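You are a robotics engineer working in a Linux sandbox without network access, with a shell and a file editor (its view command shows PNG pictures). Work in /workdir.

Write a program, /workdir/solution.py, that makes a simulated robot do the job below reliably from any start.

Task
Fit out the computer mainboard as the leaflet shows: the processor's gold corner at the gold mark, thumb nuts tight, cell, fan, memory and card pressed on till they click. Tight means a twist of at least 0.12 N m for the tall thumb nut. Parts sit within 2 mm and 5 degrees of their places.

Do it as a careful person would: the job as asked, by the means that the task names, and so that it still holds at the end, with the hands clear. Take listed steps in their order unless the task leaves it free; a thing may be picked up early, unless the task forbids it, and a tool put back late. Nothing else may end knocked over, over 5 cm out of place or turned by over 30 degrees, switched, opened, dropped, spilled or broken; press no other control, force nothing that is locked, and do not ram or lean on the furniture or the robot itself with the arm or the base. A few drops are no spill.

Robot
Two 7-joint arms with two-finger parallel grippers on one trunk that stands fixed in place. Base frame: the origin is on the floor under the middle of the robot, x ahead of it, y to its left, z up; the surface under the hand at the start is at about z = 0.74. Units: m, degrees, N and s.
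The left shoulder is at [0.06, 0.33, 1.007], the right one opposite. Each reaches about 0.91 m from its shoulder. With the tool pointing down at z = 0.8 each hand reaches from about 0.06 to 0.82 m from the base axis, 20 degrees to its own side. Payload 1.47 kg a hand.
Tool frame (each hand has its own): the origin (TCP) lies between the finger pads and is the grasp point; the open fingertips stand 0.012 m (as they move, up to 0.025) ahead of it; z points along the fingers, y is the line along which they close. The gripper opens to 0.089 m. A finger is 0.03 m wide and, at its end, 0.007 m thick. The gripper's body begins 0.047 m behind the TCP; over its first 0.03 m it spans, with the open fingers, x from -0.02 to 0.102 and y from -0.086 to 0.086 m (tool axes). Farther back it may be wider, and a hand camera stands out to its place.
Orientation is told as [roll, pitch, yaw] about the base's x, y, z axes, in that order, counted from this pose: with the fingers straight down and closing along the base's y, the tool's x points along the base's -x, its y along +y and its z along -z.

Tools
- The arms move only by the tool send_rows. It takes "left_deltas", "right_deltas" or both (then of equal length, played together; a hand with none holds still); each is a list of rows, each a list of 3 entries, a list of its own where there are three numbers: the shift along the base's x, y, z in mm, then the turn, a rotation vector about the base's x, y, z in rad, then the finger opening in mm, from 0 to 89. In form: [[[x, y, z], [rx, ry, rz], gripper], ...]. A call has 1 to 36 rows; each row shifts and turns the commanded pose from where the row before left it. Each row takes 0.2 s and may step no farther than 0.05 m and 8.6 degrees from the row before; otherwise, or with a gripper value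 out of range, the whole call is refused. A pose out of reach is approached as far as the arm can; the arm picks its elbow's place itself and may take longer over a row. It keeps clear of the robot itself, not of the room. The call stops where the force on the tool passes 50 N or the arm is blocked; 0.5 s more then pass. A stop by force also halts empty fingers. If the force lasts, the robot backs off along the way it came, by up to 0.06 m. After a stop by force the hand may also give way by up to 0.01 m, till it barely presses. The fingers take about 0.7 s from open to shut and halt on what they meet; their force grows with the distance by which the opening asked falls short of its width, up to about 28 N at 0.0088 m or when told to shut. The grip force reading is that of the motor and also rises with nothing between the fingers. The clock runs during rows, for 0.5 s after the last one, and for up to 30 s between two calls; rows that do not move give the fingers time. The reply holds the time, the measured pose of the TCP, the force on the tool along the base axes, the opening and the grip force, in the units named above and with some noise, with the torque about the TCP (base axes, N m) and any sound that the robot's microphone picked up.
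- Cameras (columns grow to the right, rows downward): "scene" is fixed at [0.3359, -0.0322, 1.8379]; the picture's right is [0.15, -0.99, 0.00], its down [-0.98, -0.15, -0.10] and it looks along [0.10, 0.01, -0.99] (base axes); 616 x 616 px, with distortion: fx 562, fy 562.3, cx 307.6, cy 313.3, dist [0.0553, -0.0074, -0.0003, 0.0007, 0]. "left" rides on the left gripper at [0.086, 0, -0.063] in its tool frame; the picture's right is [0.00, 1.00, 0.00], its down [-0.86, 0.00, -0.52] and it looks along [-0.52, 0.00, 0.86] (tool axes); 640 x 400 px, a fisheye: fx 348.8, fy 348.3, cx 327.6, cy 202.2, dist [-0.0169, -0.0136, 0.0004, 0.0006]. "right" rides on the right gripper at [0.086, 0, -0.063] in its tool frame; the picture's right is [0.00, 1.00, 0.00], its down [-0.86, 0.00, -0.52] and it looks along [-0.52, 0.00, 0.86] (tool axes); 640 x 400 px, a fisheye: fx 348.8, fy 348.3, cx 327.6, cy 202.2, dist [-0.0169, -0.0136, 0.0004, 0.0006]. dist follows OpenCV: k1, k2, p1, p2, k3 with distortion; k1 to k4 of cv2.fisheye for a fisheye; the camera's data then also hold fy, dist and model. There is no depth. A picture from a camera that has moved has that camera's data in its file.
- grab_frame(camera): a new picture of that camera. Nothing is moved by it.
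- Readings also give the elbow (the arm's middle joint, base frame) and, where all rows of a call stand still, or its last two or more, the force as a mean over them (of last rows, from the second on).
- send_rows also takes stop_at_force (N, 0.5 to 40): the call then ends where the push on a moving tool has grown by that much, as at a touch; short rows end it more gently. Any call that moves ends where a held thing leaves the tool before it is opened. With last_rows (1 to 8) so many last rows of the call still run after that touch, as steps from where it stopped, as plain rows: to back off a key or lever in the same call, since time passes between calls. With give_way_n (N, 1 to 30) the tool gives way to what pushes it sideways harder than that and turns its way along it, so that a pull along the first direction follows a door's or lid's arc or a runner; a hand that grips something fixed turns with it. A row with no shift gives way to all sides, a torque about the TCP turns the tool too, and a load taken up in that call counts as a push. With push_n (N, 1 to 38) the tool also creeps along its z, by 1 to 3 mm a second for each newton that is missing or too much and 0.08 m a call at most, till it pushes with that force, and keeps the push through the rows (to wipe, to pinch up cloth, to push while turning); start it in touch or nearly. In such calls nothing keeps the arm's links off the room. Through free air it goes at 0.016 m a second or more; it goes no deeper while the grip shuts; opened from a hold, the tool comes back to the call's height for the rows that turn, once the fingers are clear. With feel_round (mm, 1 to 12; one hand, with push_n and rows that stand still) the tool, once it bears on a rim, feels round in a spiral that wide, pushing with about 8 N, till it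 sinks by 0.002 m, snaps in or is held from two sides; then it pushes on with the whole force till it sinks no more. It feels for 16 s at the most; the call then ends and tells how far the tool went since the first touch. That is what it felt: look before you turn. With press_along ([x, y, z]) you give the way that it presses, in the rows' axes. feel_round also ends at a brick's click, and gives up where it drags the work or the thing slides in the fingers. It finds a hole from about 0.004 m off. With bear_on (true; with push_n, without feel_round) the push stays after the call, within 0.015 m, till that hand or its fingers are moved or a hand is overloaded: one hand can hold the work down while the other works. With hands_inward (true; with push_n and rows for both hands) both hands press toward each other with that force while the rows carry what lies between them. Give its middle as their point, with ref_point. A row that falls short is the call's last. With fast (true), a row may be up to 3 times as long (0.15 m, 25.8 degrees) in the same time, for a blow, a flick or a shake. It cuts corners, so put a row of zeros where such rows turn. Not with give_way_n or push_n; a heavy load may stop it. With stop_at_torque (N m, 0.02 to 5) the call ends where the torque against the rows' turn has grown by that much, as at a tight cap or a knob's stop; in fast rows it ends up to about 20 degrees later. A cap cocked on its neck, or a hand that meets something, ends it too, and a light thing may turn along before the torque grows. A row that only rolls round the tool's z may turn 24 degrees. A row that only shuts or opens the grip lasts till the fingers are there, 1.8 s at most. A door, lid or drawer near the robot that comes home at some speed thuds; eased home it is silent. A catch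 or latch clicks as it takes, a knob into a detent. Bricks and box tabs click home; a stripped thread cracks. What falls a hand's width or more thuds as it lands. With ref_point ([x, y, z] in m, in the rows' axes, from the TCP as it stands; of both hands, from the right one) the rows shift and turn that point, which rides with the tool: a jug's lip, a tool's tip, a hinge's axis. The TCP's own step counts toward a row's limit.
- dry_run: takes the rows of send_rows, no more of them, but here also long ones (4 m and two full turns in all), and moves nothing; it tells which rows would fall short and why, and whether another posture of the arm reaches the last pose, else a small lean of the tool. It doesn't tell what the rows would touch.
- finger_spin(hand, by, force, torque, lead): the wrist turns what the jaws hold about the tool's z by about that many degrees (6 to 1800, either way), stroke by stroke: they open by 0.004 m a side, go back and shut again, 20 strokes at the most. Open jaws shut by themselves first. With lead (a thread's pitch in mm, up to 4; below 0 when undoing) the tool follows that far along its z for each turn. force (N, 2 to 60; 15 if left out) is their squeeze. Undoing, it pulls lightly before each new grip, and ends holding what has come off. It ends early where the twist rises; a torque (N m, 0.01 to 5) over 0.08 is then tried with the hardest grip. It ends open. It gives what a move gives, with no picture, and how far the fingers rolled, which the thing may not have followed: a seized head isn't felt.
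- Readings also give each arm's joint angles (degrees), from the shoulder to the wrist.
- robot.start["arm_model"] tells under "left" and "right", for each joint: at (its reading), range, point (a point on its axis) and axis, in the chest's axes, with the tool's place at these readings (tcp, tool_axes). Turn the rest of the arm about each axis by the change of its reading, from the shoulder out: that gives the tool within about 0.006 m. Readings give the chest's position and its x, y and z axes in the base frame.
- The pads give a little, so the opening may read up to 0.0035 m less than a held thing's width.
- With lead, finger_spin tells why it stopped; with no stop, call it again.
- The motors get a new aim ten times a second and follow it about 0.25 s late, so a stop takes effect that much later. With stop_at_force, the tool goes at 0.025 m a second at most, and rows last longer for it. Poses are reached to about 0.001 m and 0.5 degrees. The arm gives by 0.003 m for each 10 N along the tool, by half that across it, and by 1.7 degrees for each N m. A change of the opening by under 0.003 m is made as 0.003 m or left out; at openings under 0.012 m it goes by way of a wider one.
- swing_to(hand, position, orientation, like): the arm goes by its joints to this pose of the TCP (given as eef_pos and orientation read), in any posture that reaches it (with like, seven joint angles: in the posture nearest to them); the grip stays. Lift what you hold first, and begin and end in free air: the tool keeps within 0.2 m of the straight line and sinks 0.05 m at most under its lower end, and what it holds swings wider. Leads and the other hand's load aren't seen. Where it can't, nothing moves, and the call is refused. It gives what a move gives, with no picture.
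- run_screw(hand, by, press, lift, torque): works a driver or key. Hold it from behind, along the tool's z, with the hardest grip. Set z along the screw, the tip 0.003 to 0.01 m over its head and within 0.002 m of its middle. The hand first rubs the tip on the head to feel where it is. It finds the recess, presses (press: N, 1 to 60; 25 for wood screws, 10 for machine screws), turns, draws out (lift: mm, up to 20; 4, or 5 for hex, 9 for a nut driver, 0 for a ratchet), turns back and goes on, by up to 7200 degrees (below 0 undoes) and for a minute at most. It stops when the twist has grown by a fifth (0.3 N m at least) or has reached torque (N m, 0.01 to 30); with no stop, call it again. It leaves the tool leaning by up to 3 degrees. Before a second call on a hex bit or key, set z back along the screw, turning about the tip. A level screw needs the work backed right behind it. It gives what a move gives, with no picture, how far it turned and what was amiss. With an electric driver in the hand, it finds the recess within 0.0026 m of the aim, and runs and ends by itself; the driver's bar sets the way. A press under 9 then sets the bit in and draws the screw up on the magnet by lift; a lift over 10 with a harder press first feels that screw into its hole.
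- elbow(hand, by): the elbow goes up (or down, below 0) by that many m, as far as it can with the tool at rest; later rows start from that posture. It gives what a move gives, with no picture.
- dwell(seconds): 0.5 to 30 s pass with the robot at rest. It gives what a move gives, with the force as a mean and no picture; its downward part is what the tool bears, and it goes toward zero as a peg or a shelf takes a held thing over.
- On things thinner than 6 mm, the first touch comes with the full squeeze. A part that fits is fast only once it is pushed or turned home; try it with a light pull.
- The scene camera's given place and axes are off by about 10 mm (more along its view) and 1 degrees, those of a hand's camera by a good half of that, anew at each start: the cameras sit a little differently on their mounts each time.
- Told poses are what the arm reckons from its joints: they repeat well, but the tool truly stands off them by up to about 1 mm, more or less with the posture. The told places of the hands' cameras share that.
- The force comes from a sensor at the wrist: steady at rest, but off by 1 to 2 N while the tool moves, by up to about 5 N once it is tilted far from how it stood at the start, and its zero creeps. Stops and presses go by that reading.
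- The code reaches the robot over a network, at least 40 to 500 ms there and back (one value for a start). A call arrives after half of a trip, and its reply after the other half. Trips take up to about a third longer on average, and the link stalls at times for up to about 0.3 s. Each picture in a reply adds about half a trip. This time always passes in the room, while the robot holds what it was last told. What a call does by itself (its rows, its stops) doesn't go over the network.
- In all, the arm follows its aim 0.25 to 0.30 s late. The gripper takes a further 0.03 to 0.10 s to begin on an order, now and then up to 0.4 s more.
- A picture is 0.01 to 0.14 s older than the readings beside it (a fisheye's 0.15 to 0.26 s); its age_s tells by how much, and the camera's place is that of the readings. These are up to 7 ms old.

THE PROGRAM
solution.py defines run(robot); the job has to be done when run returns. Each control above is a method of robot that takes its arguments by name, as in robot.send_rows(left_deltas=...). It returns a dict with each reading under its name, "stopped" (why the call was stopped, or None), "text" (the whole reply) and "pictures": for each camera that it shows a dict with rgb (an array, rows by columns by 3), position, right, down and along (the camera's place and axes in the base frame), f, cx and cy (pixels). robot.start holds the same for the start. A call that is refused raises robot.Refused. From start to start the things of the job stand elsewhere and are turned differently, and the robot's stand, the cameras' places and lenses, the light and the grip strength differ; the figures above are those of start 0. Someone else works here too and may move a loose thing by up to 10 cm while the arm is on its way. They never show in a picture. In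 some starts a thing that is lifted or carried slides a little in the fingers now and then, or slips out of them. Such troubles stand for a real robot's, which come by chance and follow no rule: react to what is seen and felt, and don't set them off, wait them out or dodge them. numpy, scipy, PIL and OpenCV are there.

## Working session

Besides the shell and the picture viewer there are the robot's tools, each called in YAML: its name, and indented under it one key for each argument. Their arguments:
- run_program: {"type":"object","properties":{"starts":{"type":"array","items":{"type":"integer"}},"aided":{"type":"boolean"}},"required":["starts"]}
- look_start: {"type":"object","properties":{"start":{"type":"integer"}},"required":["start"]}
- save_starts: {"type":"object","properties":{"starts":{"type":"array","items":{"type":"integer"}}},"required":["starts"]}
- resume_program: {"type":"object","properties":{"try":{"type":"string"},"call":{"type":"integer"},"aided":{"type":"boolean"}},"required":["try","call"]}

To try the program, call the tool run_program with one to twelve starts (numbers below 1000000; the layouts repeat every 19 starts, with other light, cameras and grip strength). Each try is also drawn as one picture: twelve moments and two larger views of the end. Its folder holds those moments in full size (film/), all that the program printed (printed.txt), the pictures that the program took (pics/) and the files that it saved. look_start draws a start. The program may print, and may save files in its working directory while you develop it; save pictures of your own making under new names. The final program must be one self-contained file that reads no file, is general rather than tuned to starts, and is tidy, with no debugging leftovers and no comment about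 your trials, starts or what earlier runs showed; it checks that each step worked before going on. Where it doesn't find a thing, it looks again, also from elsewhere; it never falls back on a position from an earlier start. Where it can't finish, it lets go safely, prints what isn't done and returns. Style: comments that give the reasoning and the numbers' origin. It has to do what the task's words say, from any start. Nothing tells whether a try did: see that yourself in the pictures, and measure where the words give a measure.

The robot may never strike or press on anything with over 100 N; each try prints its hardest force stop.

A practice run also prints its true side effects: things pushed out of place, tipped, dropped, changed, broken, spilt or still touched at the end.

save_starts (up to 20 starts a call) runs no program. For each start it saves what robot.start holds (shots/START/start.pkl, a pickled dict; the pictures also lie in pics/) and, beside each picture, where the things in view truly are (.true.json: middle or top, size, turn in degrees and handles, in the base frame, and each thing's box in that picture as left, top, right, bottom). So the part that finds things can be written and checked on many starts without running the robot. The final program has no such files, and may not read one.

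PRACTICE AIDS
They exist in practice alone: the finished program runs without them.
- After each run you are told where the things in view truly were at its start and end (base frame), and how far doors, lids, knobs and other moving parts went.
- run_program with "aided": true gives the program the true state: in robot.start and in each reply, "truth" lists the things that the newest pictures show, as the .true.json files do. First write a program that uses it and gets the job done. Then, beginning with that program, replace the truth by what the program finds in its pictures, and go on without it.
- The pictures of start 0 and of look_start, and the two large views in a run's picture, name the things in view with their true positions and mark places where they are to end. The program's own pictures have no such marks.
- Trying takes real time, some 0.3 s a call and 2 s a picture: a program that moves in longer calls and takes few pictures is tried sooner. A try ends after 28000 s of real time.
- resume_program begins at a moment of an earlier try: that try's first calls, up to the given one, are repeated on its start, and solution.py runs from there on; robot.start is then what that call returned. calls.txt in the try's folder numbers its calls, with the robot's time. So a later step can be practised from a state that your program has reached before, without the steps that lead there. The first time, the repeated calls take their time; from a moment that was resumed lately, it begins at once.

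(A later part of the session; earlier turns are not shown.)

```bash
cd /workdir && cat src/20_vision.py; cat devrun.py; cat lg; cat sm.py
```

```text
# ---------------------------------------------------------------------------
# Seeing: edge models, fitted to the pictures of the hand cameras
# ---------------------------------------------------------------------------

# How the inside of an outline differs from what lies round it, as weights of red, green
# and blue. The hues sum to zero, so shade and shadow don't count. ANY takes every change.
LIGHT, DARK = unit([1, 1, 1]), unit([-1, -1, -1])
GREEN, GOLD = unit([-1, 1, 0]), unit([1, 0, -1])
BLUE, RED = unit([-1, 0, 1]), unit([2, -1, -1])
ANY = np.zeros(3)


def rect(x0, x1, y0, y1):
    return [(x0, y0), (x1, y0), (x1, y1), (x0, y1)]


def square(x, y, half):
    return rect(x - half, x + half, y - half, y + half)


def circle(x, y, radius, sides=24):
    angles = np.arange(sides) * 2 * np.pi / sides
    return np.c_[np.cos(angles), np.sin(angles)] * radius * 1.004 + (x, y)


class Shape:
    """A thing as short pieces of edge, and as boxes that hide edges and stand in the way."""

    def __init__(self, *boxes):
        self.boxes = list(boxes)
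        # A piece: place, direction, outward direction, its two faces' normals, contrast.
        self.pieces = np.zeros((0, 6, 3))

    def edge(self, a, b, outward, face, other_face, contrast, spacing):
        a, b = np.asarray(a, float), np.asarray(b, float)
        count = max(1, round(norm(b - a) / spacing))
        pieces = np.tile(np.array([a, unit(b - a), unit(outward), face, other_face, contrast]), (count, 1, 1))
        pieces[:, 0] += (np.arange(count)[:, None] + 0.5) / count * (b - a)
        self.pieces = np.concatenate([self.pieces, pieces])
        return self

    def patch(self, outline, z, contrast, spacing=2.0):
        """A flat mark that faces +z. Outlines run anticlockwise."""
        for a, b in zip(outline, np.roll(outline, -1, 0)):
            side = unit([b[1] - a[1], a[0] - b[0], 0])
            self.edge([*a, z], [*b, z], side, UP, np.zeros(3), contrast, spacing)
        return self

    def prism(self, outline, z0, z1, contrast, spacing=2.0):
        """A body of one colour; only its silhouette is looked for."""
        following = np.roll(outline, -1, 0)
        sides = [unit([b[1] - a[1], a[0] - b[0], 0]) for a, b in zip(outline, following)]
        for a, b, side, before in zip(outline, following, sides, np.roll(sides, 1, 0)):
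            self.edge([*a, z1], [*b, z1], side + UP, UP, side, contrast, spacing)
            self.edge([*a, z0], [*b, z0], side - UP, -UP, side, contrast, spacing)
            if z1 - z0 > 2 * spacing:
                self.edge([*a, z0], [*a, z1], side + before, before, side, contrast, spacing)
        return self

    def add(self, other, pose):
        """Takes in another shape, put at this pose."""
        pieces = other.pieces.copy()
        pieces[:, :5] = pieces[:, :5] @ pose[:3, :3].T
        pieces[:, 0] += pose[:3, 3]
        self.pieces = np.concatenate([self.pieces, pieces])
        for corners in other.boxes:
            corners = apply(pose, list(itertools.product(*corners.T)))
            self.boxes.append(np.array([corners.min(0), corners.max(0)]))
        return self

    def seen_from(self, eye):
        """The pieces that show as an outline: one of their faces is turned to the eye, one not.
        A flat mark that is seen nearly edge-on is left out, as it would match any line."""
        first, second = np.einsum('nkj,nj->kn', self.pieces[:, 3:5], unit(eye - self.pieces[:, 0]))
        pieces = self.pieces[np.where(self.pieces[:, 4].any(-1), (first > 0) != (second > 0), first > 0.15)]
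        # The boxes are shrunk a little so that they don't hide their own edges.
        shrunk = [b + np.minimum(0.7, (b[1] - b[0]) / 2.5) * [[1], [-1]] for b in self.boxes]
        return pieces[~hidden(pieces[:, 0], eye, shrunk)]


def tip_z(opening):
    """How far the fingertips stand ahead of the TCP. They swing on 55 mm links, which gives
    the stated 12 mm when open and 25 mm at the most."""
    return np.sqrt(55.0 ** 2 - (opening / 2 - 8.9) ** 2) - 30.04


# Points all over a cube, for the lens bends a box's edges.
CUBE = np.array(list(itertools.product(np.linspace(-1, 1, 5), repeat=3)))


class View:
    """A picture of a hand camera, with the tool's pose and the opening at that moment."""

    def __init__(self, picture, tool, opening, camera):
        self.tool, self.opening, self.camera = tool, opening, camera
        self.raw, self.original = picture['rgb'], self
        self.changed = None  # a mask, if only what has changed since an earlier picture is of interest
        self.blank = np.zeros(self.raw.shape[:2], np.uint8)
        self.focus = np.array([picture['f'], picture.get('fy', picture['f'])])
        self.centre = np.array([picture['cx'], picture['cy']])
        self.dist = np.asarray(picture['dist'], float)[:4]
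        self.size = np.array(self.raw.shape[1::-1])
        tip, half = tip_z(opening), opening / 2
        finger = [box(-17, 17, half - 1.5, half + 11, -30, tip + 1.5), box(-20, 20, half - 5, half + 30, -60, tip - 36)]
        self.fingers = finger + [opposite(b) for b in finger]

    @property
    def pose(self):
        return self.tool @ self.camera.mount

    def without(self, things, margin=2.5):
        """The same view with these things blanked out, lest their edges be taken for another's."""
        view = copy.copy(self)
        view.blank = self.blank.copy()
        for solid in (solid for thing in things for solid in thing.solids):
            hull = self.pixels(apply(inv(self.pose), solid[0] + (CUBE * (solid[4] + margin)) @ solid[1:4]))
            cv2.fillConvexPoly(view.blank, cv2.convexHull(np.int32(hull)), 1)
        return view

    def since(self, earlier, z):
        """The same view, in which only what is new counts. The earlier one is from nearly the
        same place; the two are laid over each other for things at about this height."""
        grid = np.float32(np.indices(self.size)).T
        lens = np.c_[np.diag([*self.focus, 1])[:, :2], [*self.centre, 1]]
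        rays = at_height(cv2.fisheye.undistortPoints(grid.reshape(-1, 1, 2), lens, self.dist).reshape(grid.shape), 1.0)
        points = rays * (z - self.pose[2, 3]) / (rays @ self.pose[2, :3])[..., None]
        before = earlier.pixels(apply(inv(earlier.pose) @ self.pose, points))
        # The arm may sway by a pixel, and fine fins flicker from picture to picture.
        now, then = self.sample(grid, 1.6), np.array([earlier.sample(before + slip, 1.6) for slip in circle(0, 0, 1.3, 6)])
        grain = np.minimum(*(cv2.blur(norm(view.sample(at) - view.sample(at, 1.6), axis=-1), (7, 7))
                             for view, at in ((self, grid), (earlier, before))))
        change = norm(now - np.clip(now, then.min(0), then.max(0)), axis=-1) > 0.14 * (now.mean(-1) + 20) + 2 * grain
        view = copy.copy(self)
        view.changed = cv2.dilate(np.float32(cv2.blur(np.float32(change), (7, 7)) > 0.55), np.ones((7, 7)))
        return view

    def is_new(self, pixels):
        """1 where these pixels show something that counts, else 0."""
        return 1.0 if self.changed is None else cv2.remap(self.changed, np.float32(pixels), None, cv2.INTER_NEAREST)

    def pixels(self, points):
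        """Points in the camera's frame to pixels (the fisheye model of OpenCV)."""
        off_axis = np.hypot(points[..., 0], points[..., 1])
        angle = np.minimum(np.arctan2(off_axis, points[..., 2]), 1.4)
        bent = angle * np.polyval([*self.dist[::-1], 1], angle ** 2)
        return points[..., :2] * (bent / np.maximum(off_axis, 1e-9))[..., None] * self.focus + self.centre

    def shows(self, points, margin=4, fingers=True):
        """Which points (camera frame) lie in the picture, not blanked out nor behind a finger."""
        pixels = self.pixels(points)
        # The lens leaves the picture's corners black, from a radius of about 1.03 f on.
        inside = ((pixels > margin) & (pixels < self.size - 1 - margin)).all(-1)
        inside &= norm((pixels - self.centre) / self.focus, axis=-1) < 1.0
        inside &= self.blank[tuple(np.int32(np.clip(pixels, 0, self.size - 1)).T[::-1])] == 0
        if fingers:
            mount = self.camera.mount
            inside &= ~hidden(apply(mount, points), place_of(mount), self.fingers)
        return inside

    def sample(self, pixels, blur=0.7):
        picture = smoothed(self.original, blur, tuple(self.camera.balance))
        return cv2.remap(picture, pixels.astype(np.float32), None, cv2.INTER_LINEAR, None, cv2.BORDER_REPLICATE)

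    def colours(self, points):
        """The colours at those of the points (base frame) that the picture shows."""
        points = apply(inv(self.pose), points)
        points = points[self.shows(points)]
        return self.sample(self.pixels(points)[None])[0] if len(points) else np.zeros((0, 3))

    def plan(self, grid):
        """The picture laid onto a grid of points (base frame), and where it shows them."""
        points = apply(inv(self.pose), grid)
        return self.sample(self.pixels(points)), self.shows(points.reshape(-1, 3)).reshape(grid.shape[:2])

    def outline(self, shape, relative):
        """The visible pieces of a shape at this pose in the camera's frame: the pieces, their
        pixels, and their outward normals in the picture."""
        return self.trace(shape.seen_from(place_of(inv(relative))), relative)

    def trace(self, pieces, relative):
        pieces = pieces[self.shows(apply(relative, pieces[:, 0]))]
        here, ahead, outside = (self.pixels(apply(relative, pieces[:, 0] + 0.2 * d))
                                for d in (0, pieces[:, 1], pieces[:, 2]))
        normal = unit(ahead - here)[:, ::-1] * [1, -1]
        normal *= np.sign(np.sum(normal * (outside - here), 1))[:, None]
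        return pieces, here, normal

    def edges_near(self, pieces, pixels, normal, reach):
        """For each piece the offset (px, along its normal) and the strength of the best edge."""
        offsets = np.arange(-reach - 2, reach + 3)
        line = pixels[:, None] + offsets[:, None] * normal[:, None]
        across = normal[:, None, ::-1] * [1, -1]
        profile = sum(self.sample(line + k * across) for k in (-1, 0, 1)) / 3
        strength = contrast_of(profile[:, :-2], profile[:, 2:], pieces[:, None, 5], relative=False)
        brightness = profile.mean((1, 2))[:, None] + 40
        before, middle, after = strength[:, :-2], strength[:, 1:-1], strength[:, 2:]
        peak = ((middle >= before) & (middle > after)) * self.is_new(line[:, 2:-2])
        # Among clear edges the nearest wins; a faint one must be much nearer.
        merit = peak * np.clip(middle / brightness, 0, 0.3) ** 0.5 * np.exp(-0.5 * (offsets[2:-2] / (0.7 * reach)) ** 2)
        # Bright metal has highlights just inside its outline, so of its edges the outermost wins.
        farther_out = np.maximum.accumulate((middle * peak)[:, ::-1], 1)[:, ::-1]
        farther_out = np.c_[farther_out[:, 1:], np.zeros(len(pieces))] * ~pieces[:, 5].any(-1)[:, None]
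        merit /= 1 + np.clip(farther_out / brightness / CLEAR_EDGE, 0, 1.5) ** 2 / 2
        best = np.arange(len(pieces)), merit.argmax(1)
        curve = np.minimum(before[best] - 2 * middle[best] + after[best], -1e-6)
        fine = np.clip(0.5 * (before[best] - after[best]) / curve, -0.5, 0.5)
        return offsets[2:-2][best[1]] + fine, (middle * peak / brightness)[best]


@functools.lru_cache(maxsize=8)
def smoothed(view, blur, balance):
    return cv2.GaussianBlur(view.raw * np.float32(balance), (0, 0), blur)


def contrast_of(inside, outside, weights, relative=True):
    change = inside - outside
    contrast = np.where(weights.any(-1), np.einsum('...j,...j', change, weights),
                        0.8 * np.sqrt(np.einsum('...j,...j', change, change)))
    return contrast / (np.einsum('...j->...', inside + outside) / 6 + 40) if relative else contrast


CLEAR_EDGE = 0.06  # relative contrast over 2 px; grain and the mats' shading stay under half of it


def adjust(sightings, spread, reaches=(8, 5, 3, 2)):
    """Finds the unknowns that lay model edges best on picture edges.

    A sighting is (view, shape, relative), where relative(unknowns) is the shape's pose in the
    camera's frame. The unknowns start at zero and are expected within their spread.
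    Returns them, and for each sighting the count of visible pieces and of those that match.
    """
    spread = np.asarray(spread, float)
    x = np.zeros(len(spread))
    free = np.flatnonzero(spread)
    for reach in reaches:
        found = []
        for view, shape, relative in sightings:
            pieces, pixels, normal = view.outline(shape, relative(x))
            if len(pieces):
                offset, strength = view.edges_near(pieces, pixels, normal, reach)
                found.append((view, relative, pieces[:, 0], pixels + offset[:, None] * normal, normal, strength))
        if not found:
            return x, np.zeros((len(sightings), 2))

        def misses(x):
            return np.concatenate([np.sum((view.pixels(apply(relative(x), points)) - edge) * normal, 1)
                                   for view, relative, points, edge, normal, _ in found])

        strength = np.concatenate([f[5] for f in found])
        trust = np.clip(strength / CLEAR_EDGE - 0.5, 0, 1)
        miss = misses(x)
        slopes = np.stack([(misses(x + 0.01 * np.eye(len(x))[i]) - miss) / 0.01 for i in free], 1)
        # Neighbouring pieces err together, so each counts as if good to about 2 px.
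        prior, change = 4 / spread[free] ** 2, np.zeros(len(free))
        for scale in np.geomspace(reach, 0.2 * reach + 0.1, 6):
            weight = trust / (1 + ((miss + slopes @ change) / scale) ** 2) ** 1.5
            change = np.linalg.solve(slopes.T @ (slopes * weight[:, None]) + np.diag(prior),
                                     -slopes.T @ (weight * miss) - prior * x[free])
        x[free] += change
    return x, np.array([matches(view, shape, relative(x)) for view, shape, relative in sightings])


def matches(view, shape, relative):
    """The count of the shape's visible pieces, and of those with a clear edge within a pixel."""
    pieces, pixels, normal = view.outline(shape, relative)
    if not len(pieces):
        return 0, 0
    offset, strength = view.edges_near(pieces, pixels, normal, 2)
    return len(pieces), np.sum(np.clip(strength / CLEAR_EDGE - 0.5, 0, 1) * np.clip(2 - 1.4 * np.abs(offset), 0, 1))


def share(counts):
    """The share of matching pieces; a handful of them proves nothing."""
    visible, matching = np.sum(counts, 0)
    return matching / max(visible, 25)


def refine(shape, views, pose, spread, reaches=(8, 5, 3, 2)):
    """The best pose near this one, and its share of matching edges. The spread (three shifts,
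    three turns) counts along the base's axes, round the pose's origin."""
    origin = shift(*place_of(pose))
    axes = inv(origin) @ pose
    sightings = [(view, shape, lambda x, before=inv(view.pose) @ origin: before @ step(x) @ axes) for view in views]
    x, counts = adjust(sightings, spread, reaches)
    return origin @ step(x) @ axes, share(counts)


def sweep(shape, view, pose, offsets, slack):
    """How well the shape's outline fits (1 at best) at this pose moved by each of the level
    offsets. An edge may be off by about the slack (mm)."""
    to_camera = inv(view.pose)
    whole = shape.seen_from(apply(inv(pose), place_of(view.pose)))
    whole = whole[np.linspace(0, len(whole) - 1, min(len(whole), 80)).astype(int)]
    pieces, pixels, normal = view.trace(whole, to_camera @ pose)
    if len(pieces) < 8:
        return np.zeros(len(offsets))
    # Over a few centimetres the pixels follow the offsets in proportion.
    points = apply(to_camera @ pose, pieces[:, 0])
    slopes = np.array([view.pixels(points + to_camera[:3, k]) - pixels for k in (0, 1)])
    moved = pixels + np.tensordot(offsets, slopes, 1)
    reach = max(1.3, slack * np.median(norm(slopes, axis=-1)))
    blur = max(0.7, round(reach) / 2)
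    core, inside, outside, beyond = (view.sample(moved + k * reach * normal, blur) for k in (-2, -1, 1, 2.5))
    fit = contrast_of(inside, outside, pieces[:, 5]) / (2 * CLEAR_EDGE)
    # Bright metal mirrors the ground along its flanks, so its core counts too. And as an edge of
    # any colour is found all over clutter, it needs plain ground beyond it.
    plain = ~pieces[:, 5].any(-1)
    core, clutter = (contrast_of(c[:, plain], outside[:, plain], ANY) / (2 * CLEAR_EDGE) for c in (core, beyond))
    fit[:, plain] = np.clip(np.maximum(core, fit[:, plain]) - clutter + 0.2, 0, 1)
    return (np.clip(fit, -0.5, 1) * view.is_new(moved)).sum(1) / max(len(pieces), 0.7 * len(whole))


def lattice(x0, x1, y0, y1, pitch):
    return np.stack(np.meshgrid(np.arange(x0, x1 + 1e-6, pitch), np.arange(y0, y1 + 1e-6, pitch), indexing='ij'), -1)


def at_height(places, z):
    return np.concatenate([places, np.broadcast_to(z, places.shape[:-1])[..., None]], -1)


"""Development wrapper: runs the concatenated sources with logging, and can let parts fall on purpose."""
import os
os.environ['OMP_NUM_THREADS']='1'; os.environ['OPENBLAS_NUM_THREADS']='1'
import glob,sys,types,pickle,time,traceback,functools,json
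import numpy as np, cv2
cv2.setNumThreads(1)
np.set_printoptions(precision=1,suppress=True,linewidth=200)
SRC=''.join(open(f).read() for f in sorted(glob.glob('/workdir/src/*.py')))
open('snapshot.py','w').write(SRC)
M=types.ModuleType('main'); sys.modules['main']=M; exec(compile(SRC,os.path.abspath('snapshot.py'),'exec'),M.__dict__)
from main import *
from rec import Rec,log
CFG=json.load(open('/workdir/inject.json'))
try: START=int(os.getcwd().split('start')[-1].split('_')[0])
except ValueError: START=0
RNG=np.random.default_rng(START+CFG.get('seed',0))
NAMES={PROCESSOR:'processor',CELL:'coin cell',SPACER:'nylon spacer',SINK:'finned heat sink',NUT:'tall thumb nut',FAN:'square fan',STICK:'memory stick',CARD:'network card'}
S=types.SimpleNamespace(r=None,job=None,last=None,stack=[],views=[],drop=None,tightened=0)
def ps(p): return '%s yaw %.1f tilt %.1f'%(place_of(p).round(1),yaw_of(p),tilt_of(p))
def tr(thing):
    T=[t for t in S.r.truth or [] if t['name']==NAMES.get(thing.kind)]
    if not T: return ''
    t=min(T,key=lambda t:norm(np.multiply(t['centre'],1000)-thing.middle))
    return ' TRUE-mid %s tilt %s yaw %s'%((np.multiply(t['centre'],1000)-thing.middle).round(1),t.get('tilt'),t.get('yaw'))
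def ri(t): return (t.kind.rests+t.kind.fallen+t.kind.propped).index(t.rest)
def ts(t): return 'None' if t is None else '%s %s share %.2f ev %.0f rest %d%s'%(t.kind.name,ps(t.pose),t.share,t.evidence,ri(t),'B'*t.rest.propped)+tr(t)
def gname(kind,g): return 'g%d(%s w%.0f c%.1f)'%(GRIPS[kind].index(g),'FOSM'[g.use],g.width,g.cost)
def wrap(owner,name,before=None,after=None):
    f=getattr(owner,name)
    @functools.wraps(f)
    def g(*a,**k):
        S.stack.append(name); t=time.process_time()
        try:
            if before: before(*a,**k)
            r=f(*a,**k)
        finally: S.stack.pop()
        S.cpu=time.process_time()-t
        if after: after(r,*a,**k)
        return r
    setattr(owner,name,g)
def keep(r,*a,**k): S.last=r
def seen(v,arm):
    j=S.job
    d=dict(n=S.r.n,arm=arm.name,tool=v.tool,pose=arm.pose,opening=v.opening,mount=arm.camera.mount,balance=arm.camera.balance,stack=list(S.stack),truth=S.r.truth,focus=v.focus,centre=v.centre,dist=v.dist,
        board=j.scene.board,loads={a.name:(a.load.kind.name,a.load.pose,GRIPS[a.load.kind].index(a.grip),a.pose,a.opening) for a in j.arms if a.load},
        things=[(t.kind.name,t.pose,ri(t)) for t in j.scene.things],mounted=[(k.name,p) for k,p in j.scene.mounted])
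    with open('views.pkl','ab') as f: pickle.dump(d,f)

# ---- staged mishaps
swing=Arm.swing
def dropping_swing(arm,joints):
    if arm.load and S.drop is not None and 'put_down' not in S.stack:
        goal=arm.chain.forward(joints[None])[0][0]
        if S.drop[0]=='any' or norm(goal[:2,3]-S.job.scene.board[:2,3])<130:
            part=S.drop[1]; S.drop=None; kind=arm.load.kind
            if swing(arm,arm.joints+part*(joints-arm.joints)):
                on=(unit((place_of(goal)-place_of(arm.pose))*[1,1,0])*8*(part<0.9)).tolist()
                log('@ DROP',kind.name,'at',place_of(inv(S.job.scene.board)@arm.held.pose))
                S.r.send_rows(**{arm.name+'_deltas':[[on,[0,0,0],arm.jaws]]+[[on,[0,0,0],min(arm.grip.width+20,88)]]*4})
                arm.aim=shift(*np.multiply(on,5))@arm.aim
                arm.send(arm.still(4))
    return swing(arm,joints)
Arm.swing=dropping_swing
pick=Job.pick_up
def pick_and_drop(j,thing,plan):
    pick(j,thing,plan); arm=plan.arm; mode=CFG.get('stage',{}).get(thing.kind.name)
    if not mode or not S.stage: return
    S.stage=False; a=RNG.uniform(0,2*np.pi)
    if mode[0]=='lift':
        off=RNG.uniform(*mode[1:3]); arm.move(shift(off*np.cos(a),off*np.sin(a),-HOVER+mode[3])@arm.aim,pace=10)
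    else:
        spot=free_spots(j.scene,None)[int(RNG.integers(0,6))]; tool=hand(0,mode[1])
        tool=shift(*spot-apply(tool@arm.load.pose,thing.kind.middle))@tool
        low=min(heights(arm.solids_at(tool))[0]); tool=shift(z=TABLE_Z+2-low)@tool
        j.travel(arm,shift(z=30)@tool); arm.move(tool,pace=5)
    log('@ DROP',thing.kind.name,'at',place_of(arm.held.pose))
    S.r.send_rows(**{arm.name+'_deltas':[[[0,0,0],[0,0,0],min(arm.grip.width+24,88)]]*4+[[[0,0,10],[0,0,0],min(arm.grip.width+24,88)]]*4})
    arm.aim=shift(z=40)@arm.aim; arm.send(arm.still(4))
Job.pick_up=pick_and_drop
fit=Job.fit
def fit_or_skip(j,kind):
    S.stage=True
    p=CFG.get('p',0); p=p.get(kind.name,p.get('*',0)) if isinstance(p,dict) else p
    S.drop=(('board',RNG.uniform(0.45,1)) if RNG.random()<CFG.get('board',0.7) else ('any',RNG.uniform(0.1,0.7))) if RNG.random()<p else None
    try: fit(j,kind)
    except Unfinished as e:
        if not CFG.get('skip'): raise
        log('@ GIVEUP',kind.name,e); j.withdraw(); j.free[kind].pop(); j.lost.clear(); j.doubted=[]
        for t in j.scene.loose(kind)[len(j.free[kind]):]:
            t.kind=copy.copy(kind); j.scene.things.remove(t); t.kind=kind; j.scene.mounted.append((kind,inv(j.scene.board)@t.pose))
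Job.fit=fit_or_skip
if 'order' in CFG:
    def work(j):
        for arm in reversed(j.arms): j.calibrate(arm)
        j.survey(SURVEY)
        for name,count in CFG['order'][START%len(CFG['order'])]:
            kind=[k for k in SEATS if k.name==name][0]; j.board_views=j.look_over_board()
            for _ in range(count): j.fit(kind)
    Job.work=work
tighten=Job.tighten
def some_tighten(j,home):
    if S.tightened>=CFG.get('tighten',99): return True
    r=tighten(j,home); S.tightened+=bool(r); return r
Job.tighten=some_tighten

wrap(M,'adjust',after=keep); wrap(Arm,'look',after=seen)
wrap(M,'polish',after=lambda r,c,*a:log('@ polish',ps(r[0]),'%.2f'%r[1],place_of(inv(STATED_MOUNT)@c.mount)))
wrap(Job,'touch_table',after=lambda r,*a:log('@ table %.2f'%r))
wrap(Job,'calibrate',before=lambda j,a:log('@ calibrate',a.name))
wrap(Job,'note',after=lambda r,j,t:log('@ note',r,ts(t)) if t else None)
wrap(Job,'find',after=lambda r,j,k,*a:log('@ find',k.name,r,'%.0fs'%S.cpu) if not r or S.cpu>10 else None)
wrap(Job,'find_on_board',after=lambda r,j,k:log('@ find_on_board',k.name,r,'%.0fs'%S.cpu))
wrap(Job,'look_over_board')
wrap(Job,'survey',before=lambda j,p:log('@ survey',len(p)))
wrap(Job,'seek',before=lambda j,t:log('@ seek',t.kind.name,t.middle))
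def chosen(r,j,kind):
    t,p=r; kind=t.kind
    if p is None: return log('@ PLAN NUDGE',ts(t),'%.0fs'%S.cpu)
    log('@ PLAN',kind.name,t.middle,p.arm.name,gname(kind,p.grip),'> '+gname(kind,p.handover[0]) if p.handover else '','' if p.final else 'STAGE','cost %.1f'%p.cost,'to',place_of(inv(j.scene.board)@p.goal),'%.0fs'%S.cpu,time.strftime('%H:%M:%S'))
wrap(Job,'choose',after=chosen)
wrap(Job,'examine',after=lambda r,j,a,t,h:log('@ examine',ts(r),'moved',r.middle-t.middle,'%.0fs'%S.cpu))
wrap(Job,'sight_board',after=lambda r,j,a,v:log('@ board',ps(j.scene.board),'%.2f of %d'%(share(S.last[1]),S.last[1][0][0]),S.last[0]))
def before_load(j,a,*v): S.before=a.load.pose
def after_load(r,j,a,*v):
    pads=shift(z=tip_z(a.grip.width)-4); d=inv(pads)@a.load.pose@inv(S.before)@pads
    n,m=matches(v[0],a.load.kind.shape,inv(a.camera.mount)@a.load.pose)
    log('@ load%d'%len(v),place_of(d),np.degrees(turn_between(np.eye(4),d)),'%d/%d'%(m,n),'foot',ps(inv(j.scene.board)@a.held.pose),tr(a.held))
wrap(Job,'sight_load',before=before_load,after=after_load)
wrap(Arm,'take_hold',after=lambda r,a,t,g:log('@ hold',r,'%.1f of %.1f'%(a.opening,g.width),place_of(a.load.pose@g.pose) if r else ''))
def foot(a): return ps(inv(S.job.scene.board)@a.held.pose) if a.load else ''
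wrap(Arm,'press',before=lambda a,l:log('@ press from',foot(a)),after=lambda r,a,l:log('@ pressed',r,foot(a)))
wrap(Arm,'release',before=lambda a,o:log('@ release',foot(a)))
wrap(Arm,'steer',after=lambda r,a,p,**k:log('@ lowered',r,foot(a)) if 'insert' in S.stack and k.get('stop_at_force') else None)
wrap(Job,'stroke_for',after=lambda r,j,n:log('@ stroke',r[0].name,gname(NUT,r[1]),len(r[2])))
wrap(Job,'shows_at_home',after=lambda r,j,a,k,p:log('@ IN PLACE',k.name,r,S.last[0],'%d/%d'%tuple(S.last[1][0][::-1]),tr(Thing(k,j.scene.board@p))))
wrap(Job,'attempt',after=lambda r,j,k:log('@ DONE',k.name) if r else None)
wrap(Job,'tighten',after=lambda r,*a:log('@ tightened',r))
M.print=lambda *a:log('@ PRINT',*a)
for n in ('pick_up','hand_over','put_down','insert','press_cell','tighten','show_load','nudge'): wrap(Job,n,before=lambda *a,n=n:log('@',n))
def told(e,*a): Exception.__init__(e,*a); log('@ setback',*a)
Setback.__init__=told
init=Job.__init__
def new(j,robot): S.job=j; init(j,robot)
Job.__init__=new
def run(robot):
    S.r=Rec(robot); t=time.time(); pickle.dump({k:v for k,v in robot.start.items() if k!='pictures'},open('start.pkl','wb'))
    try: M.run(S.r)
    except Exception: log('@ CRASH',traceback.format_exc()); print(traceback.format_exc()[-600:])
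    log('@ END left:',{k.name:len(f) for k,f in S.job.free.items() if f},'calls',S.r.n,'%.0f s wall, %.0f s cpu'%(time.time()-t,time.process_time()),'%d MB'%(__import__('resource').getrusage(0).ru_maxrss/1024))
#!/bin/bash
# lg run[_startN] [from] [to]
r=${1%%_*}; s=${1#*_}; [ "$s" = "$1" ] && s='*'
f=$(ls -d /workdir/runs/$(printf %03d $r)_start$s | head -1)/log.txt
grep -v '^#[0-9]* pic' $f | sed -e 's/send_ //; s/ rows / /; s/, /,/g; s/([0-9.]*s)$//; s/ t=[0-9]*//; s/stop_at_force/F/; s/ 0deg//; s/  */ /g; s/\[ /[/g; s/ \]/]/g' | sed -e "${NOQ:-s/ q \[[^]]*\]//}" | grep -E "${G:-.}" | cut -c1-${W:-220} | sed -n "${2:-1},${3:-\$}p"
import sys,re,glob
# compact story of a run
for a in sys.argv[1:]:
    r,_,s=a.partition('_')
    for f in sorted(glob.glob('runs/%03d_start%s/log.txt'%(int(r),s or '*')),key=lambda p:int(p.split('start')[1].split('/')[0])):
        out=[];n=0
        for l in open(f):
            m=re.match(r'#(\d+)',l)
            if m: n=int(m.group(1))
            if not l.startswith('@'): continue
            l=re.sub(r'\s+',' ',l[2:].strip()); t=None
            if l.startswith('DONE'): t='+'+l[5:].split()[-1]
            elif l.startswith('DROP'): t='\n  #%d DROP '%n+l[5:]
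            elif l.startswith('GIVEUP'): t='#%d GIVEUP(%s)\n  '%(n,l[7:].split(' ',1)[1][-32:])
            elif l.startswith('CRASH'): t='CRASH'
            elif l.startswith('END'): t='\n  '+l
            elif l.startswith('put_down'): t='stage'
            elif l.startswith('setback'):
                for k,v in (('otherwise','oth'),('slipped','SLIP#%d'%n),('not where','gone'),('not get hold','nohold'),('does not go in','notin'),('no free way','noway'),('not stayed','notstayed'),('slid too far','slid'),('does not show','noboard')):
                    if k in l: t=v;break
                else: t='[#%d %s]'%(n,l[8:80])
            if t:
                if out and out[-1][0]==t: out[-1][1]+=1
                else: out.append([t,1])
        print('==',f.split('/')[1],' '.join(t+('x%d'%c if c>1 else '') for t,c in out))
```

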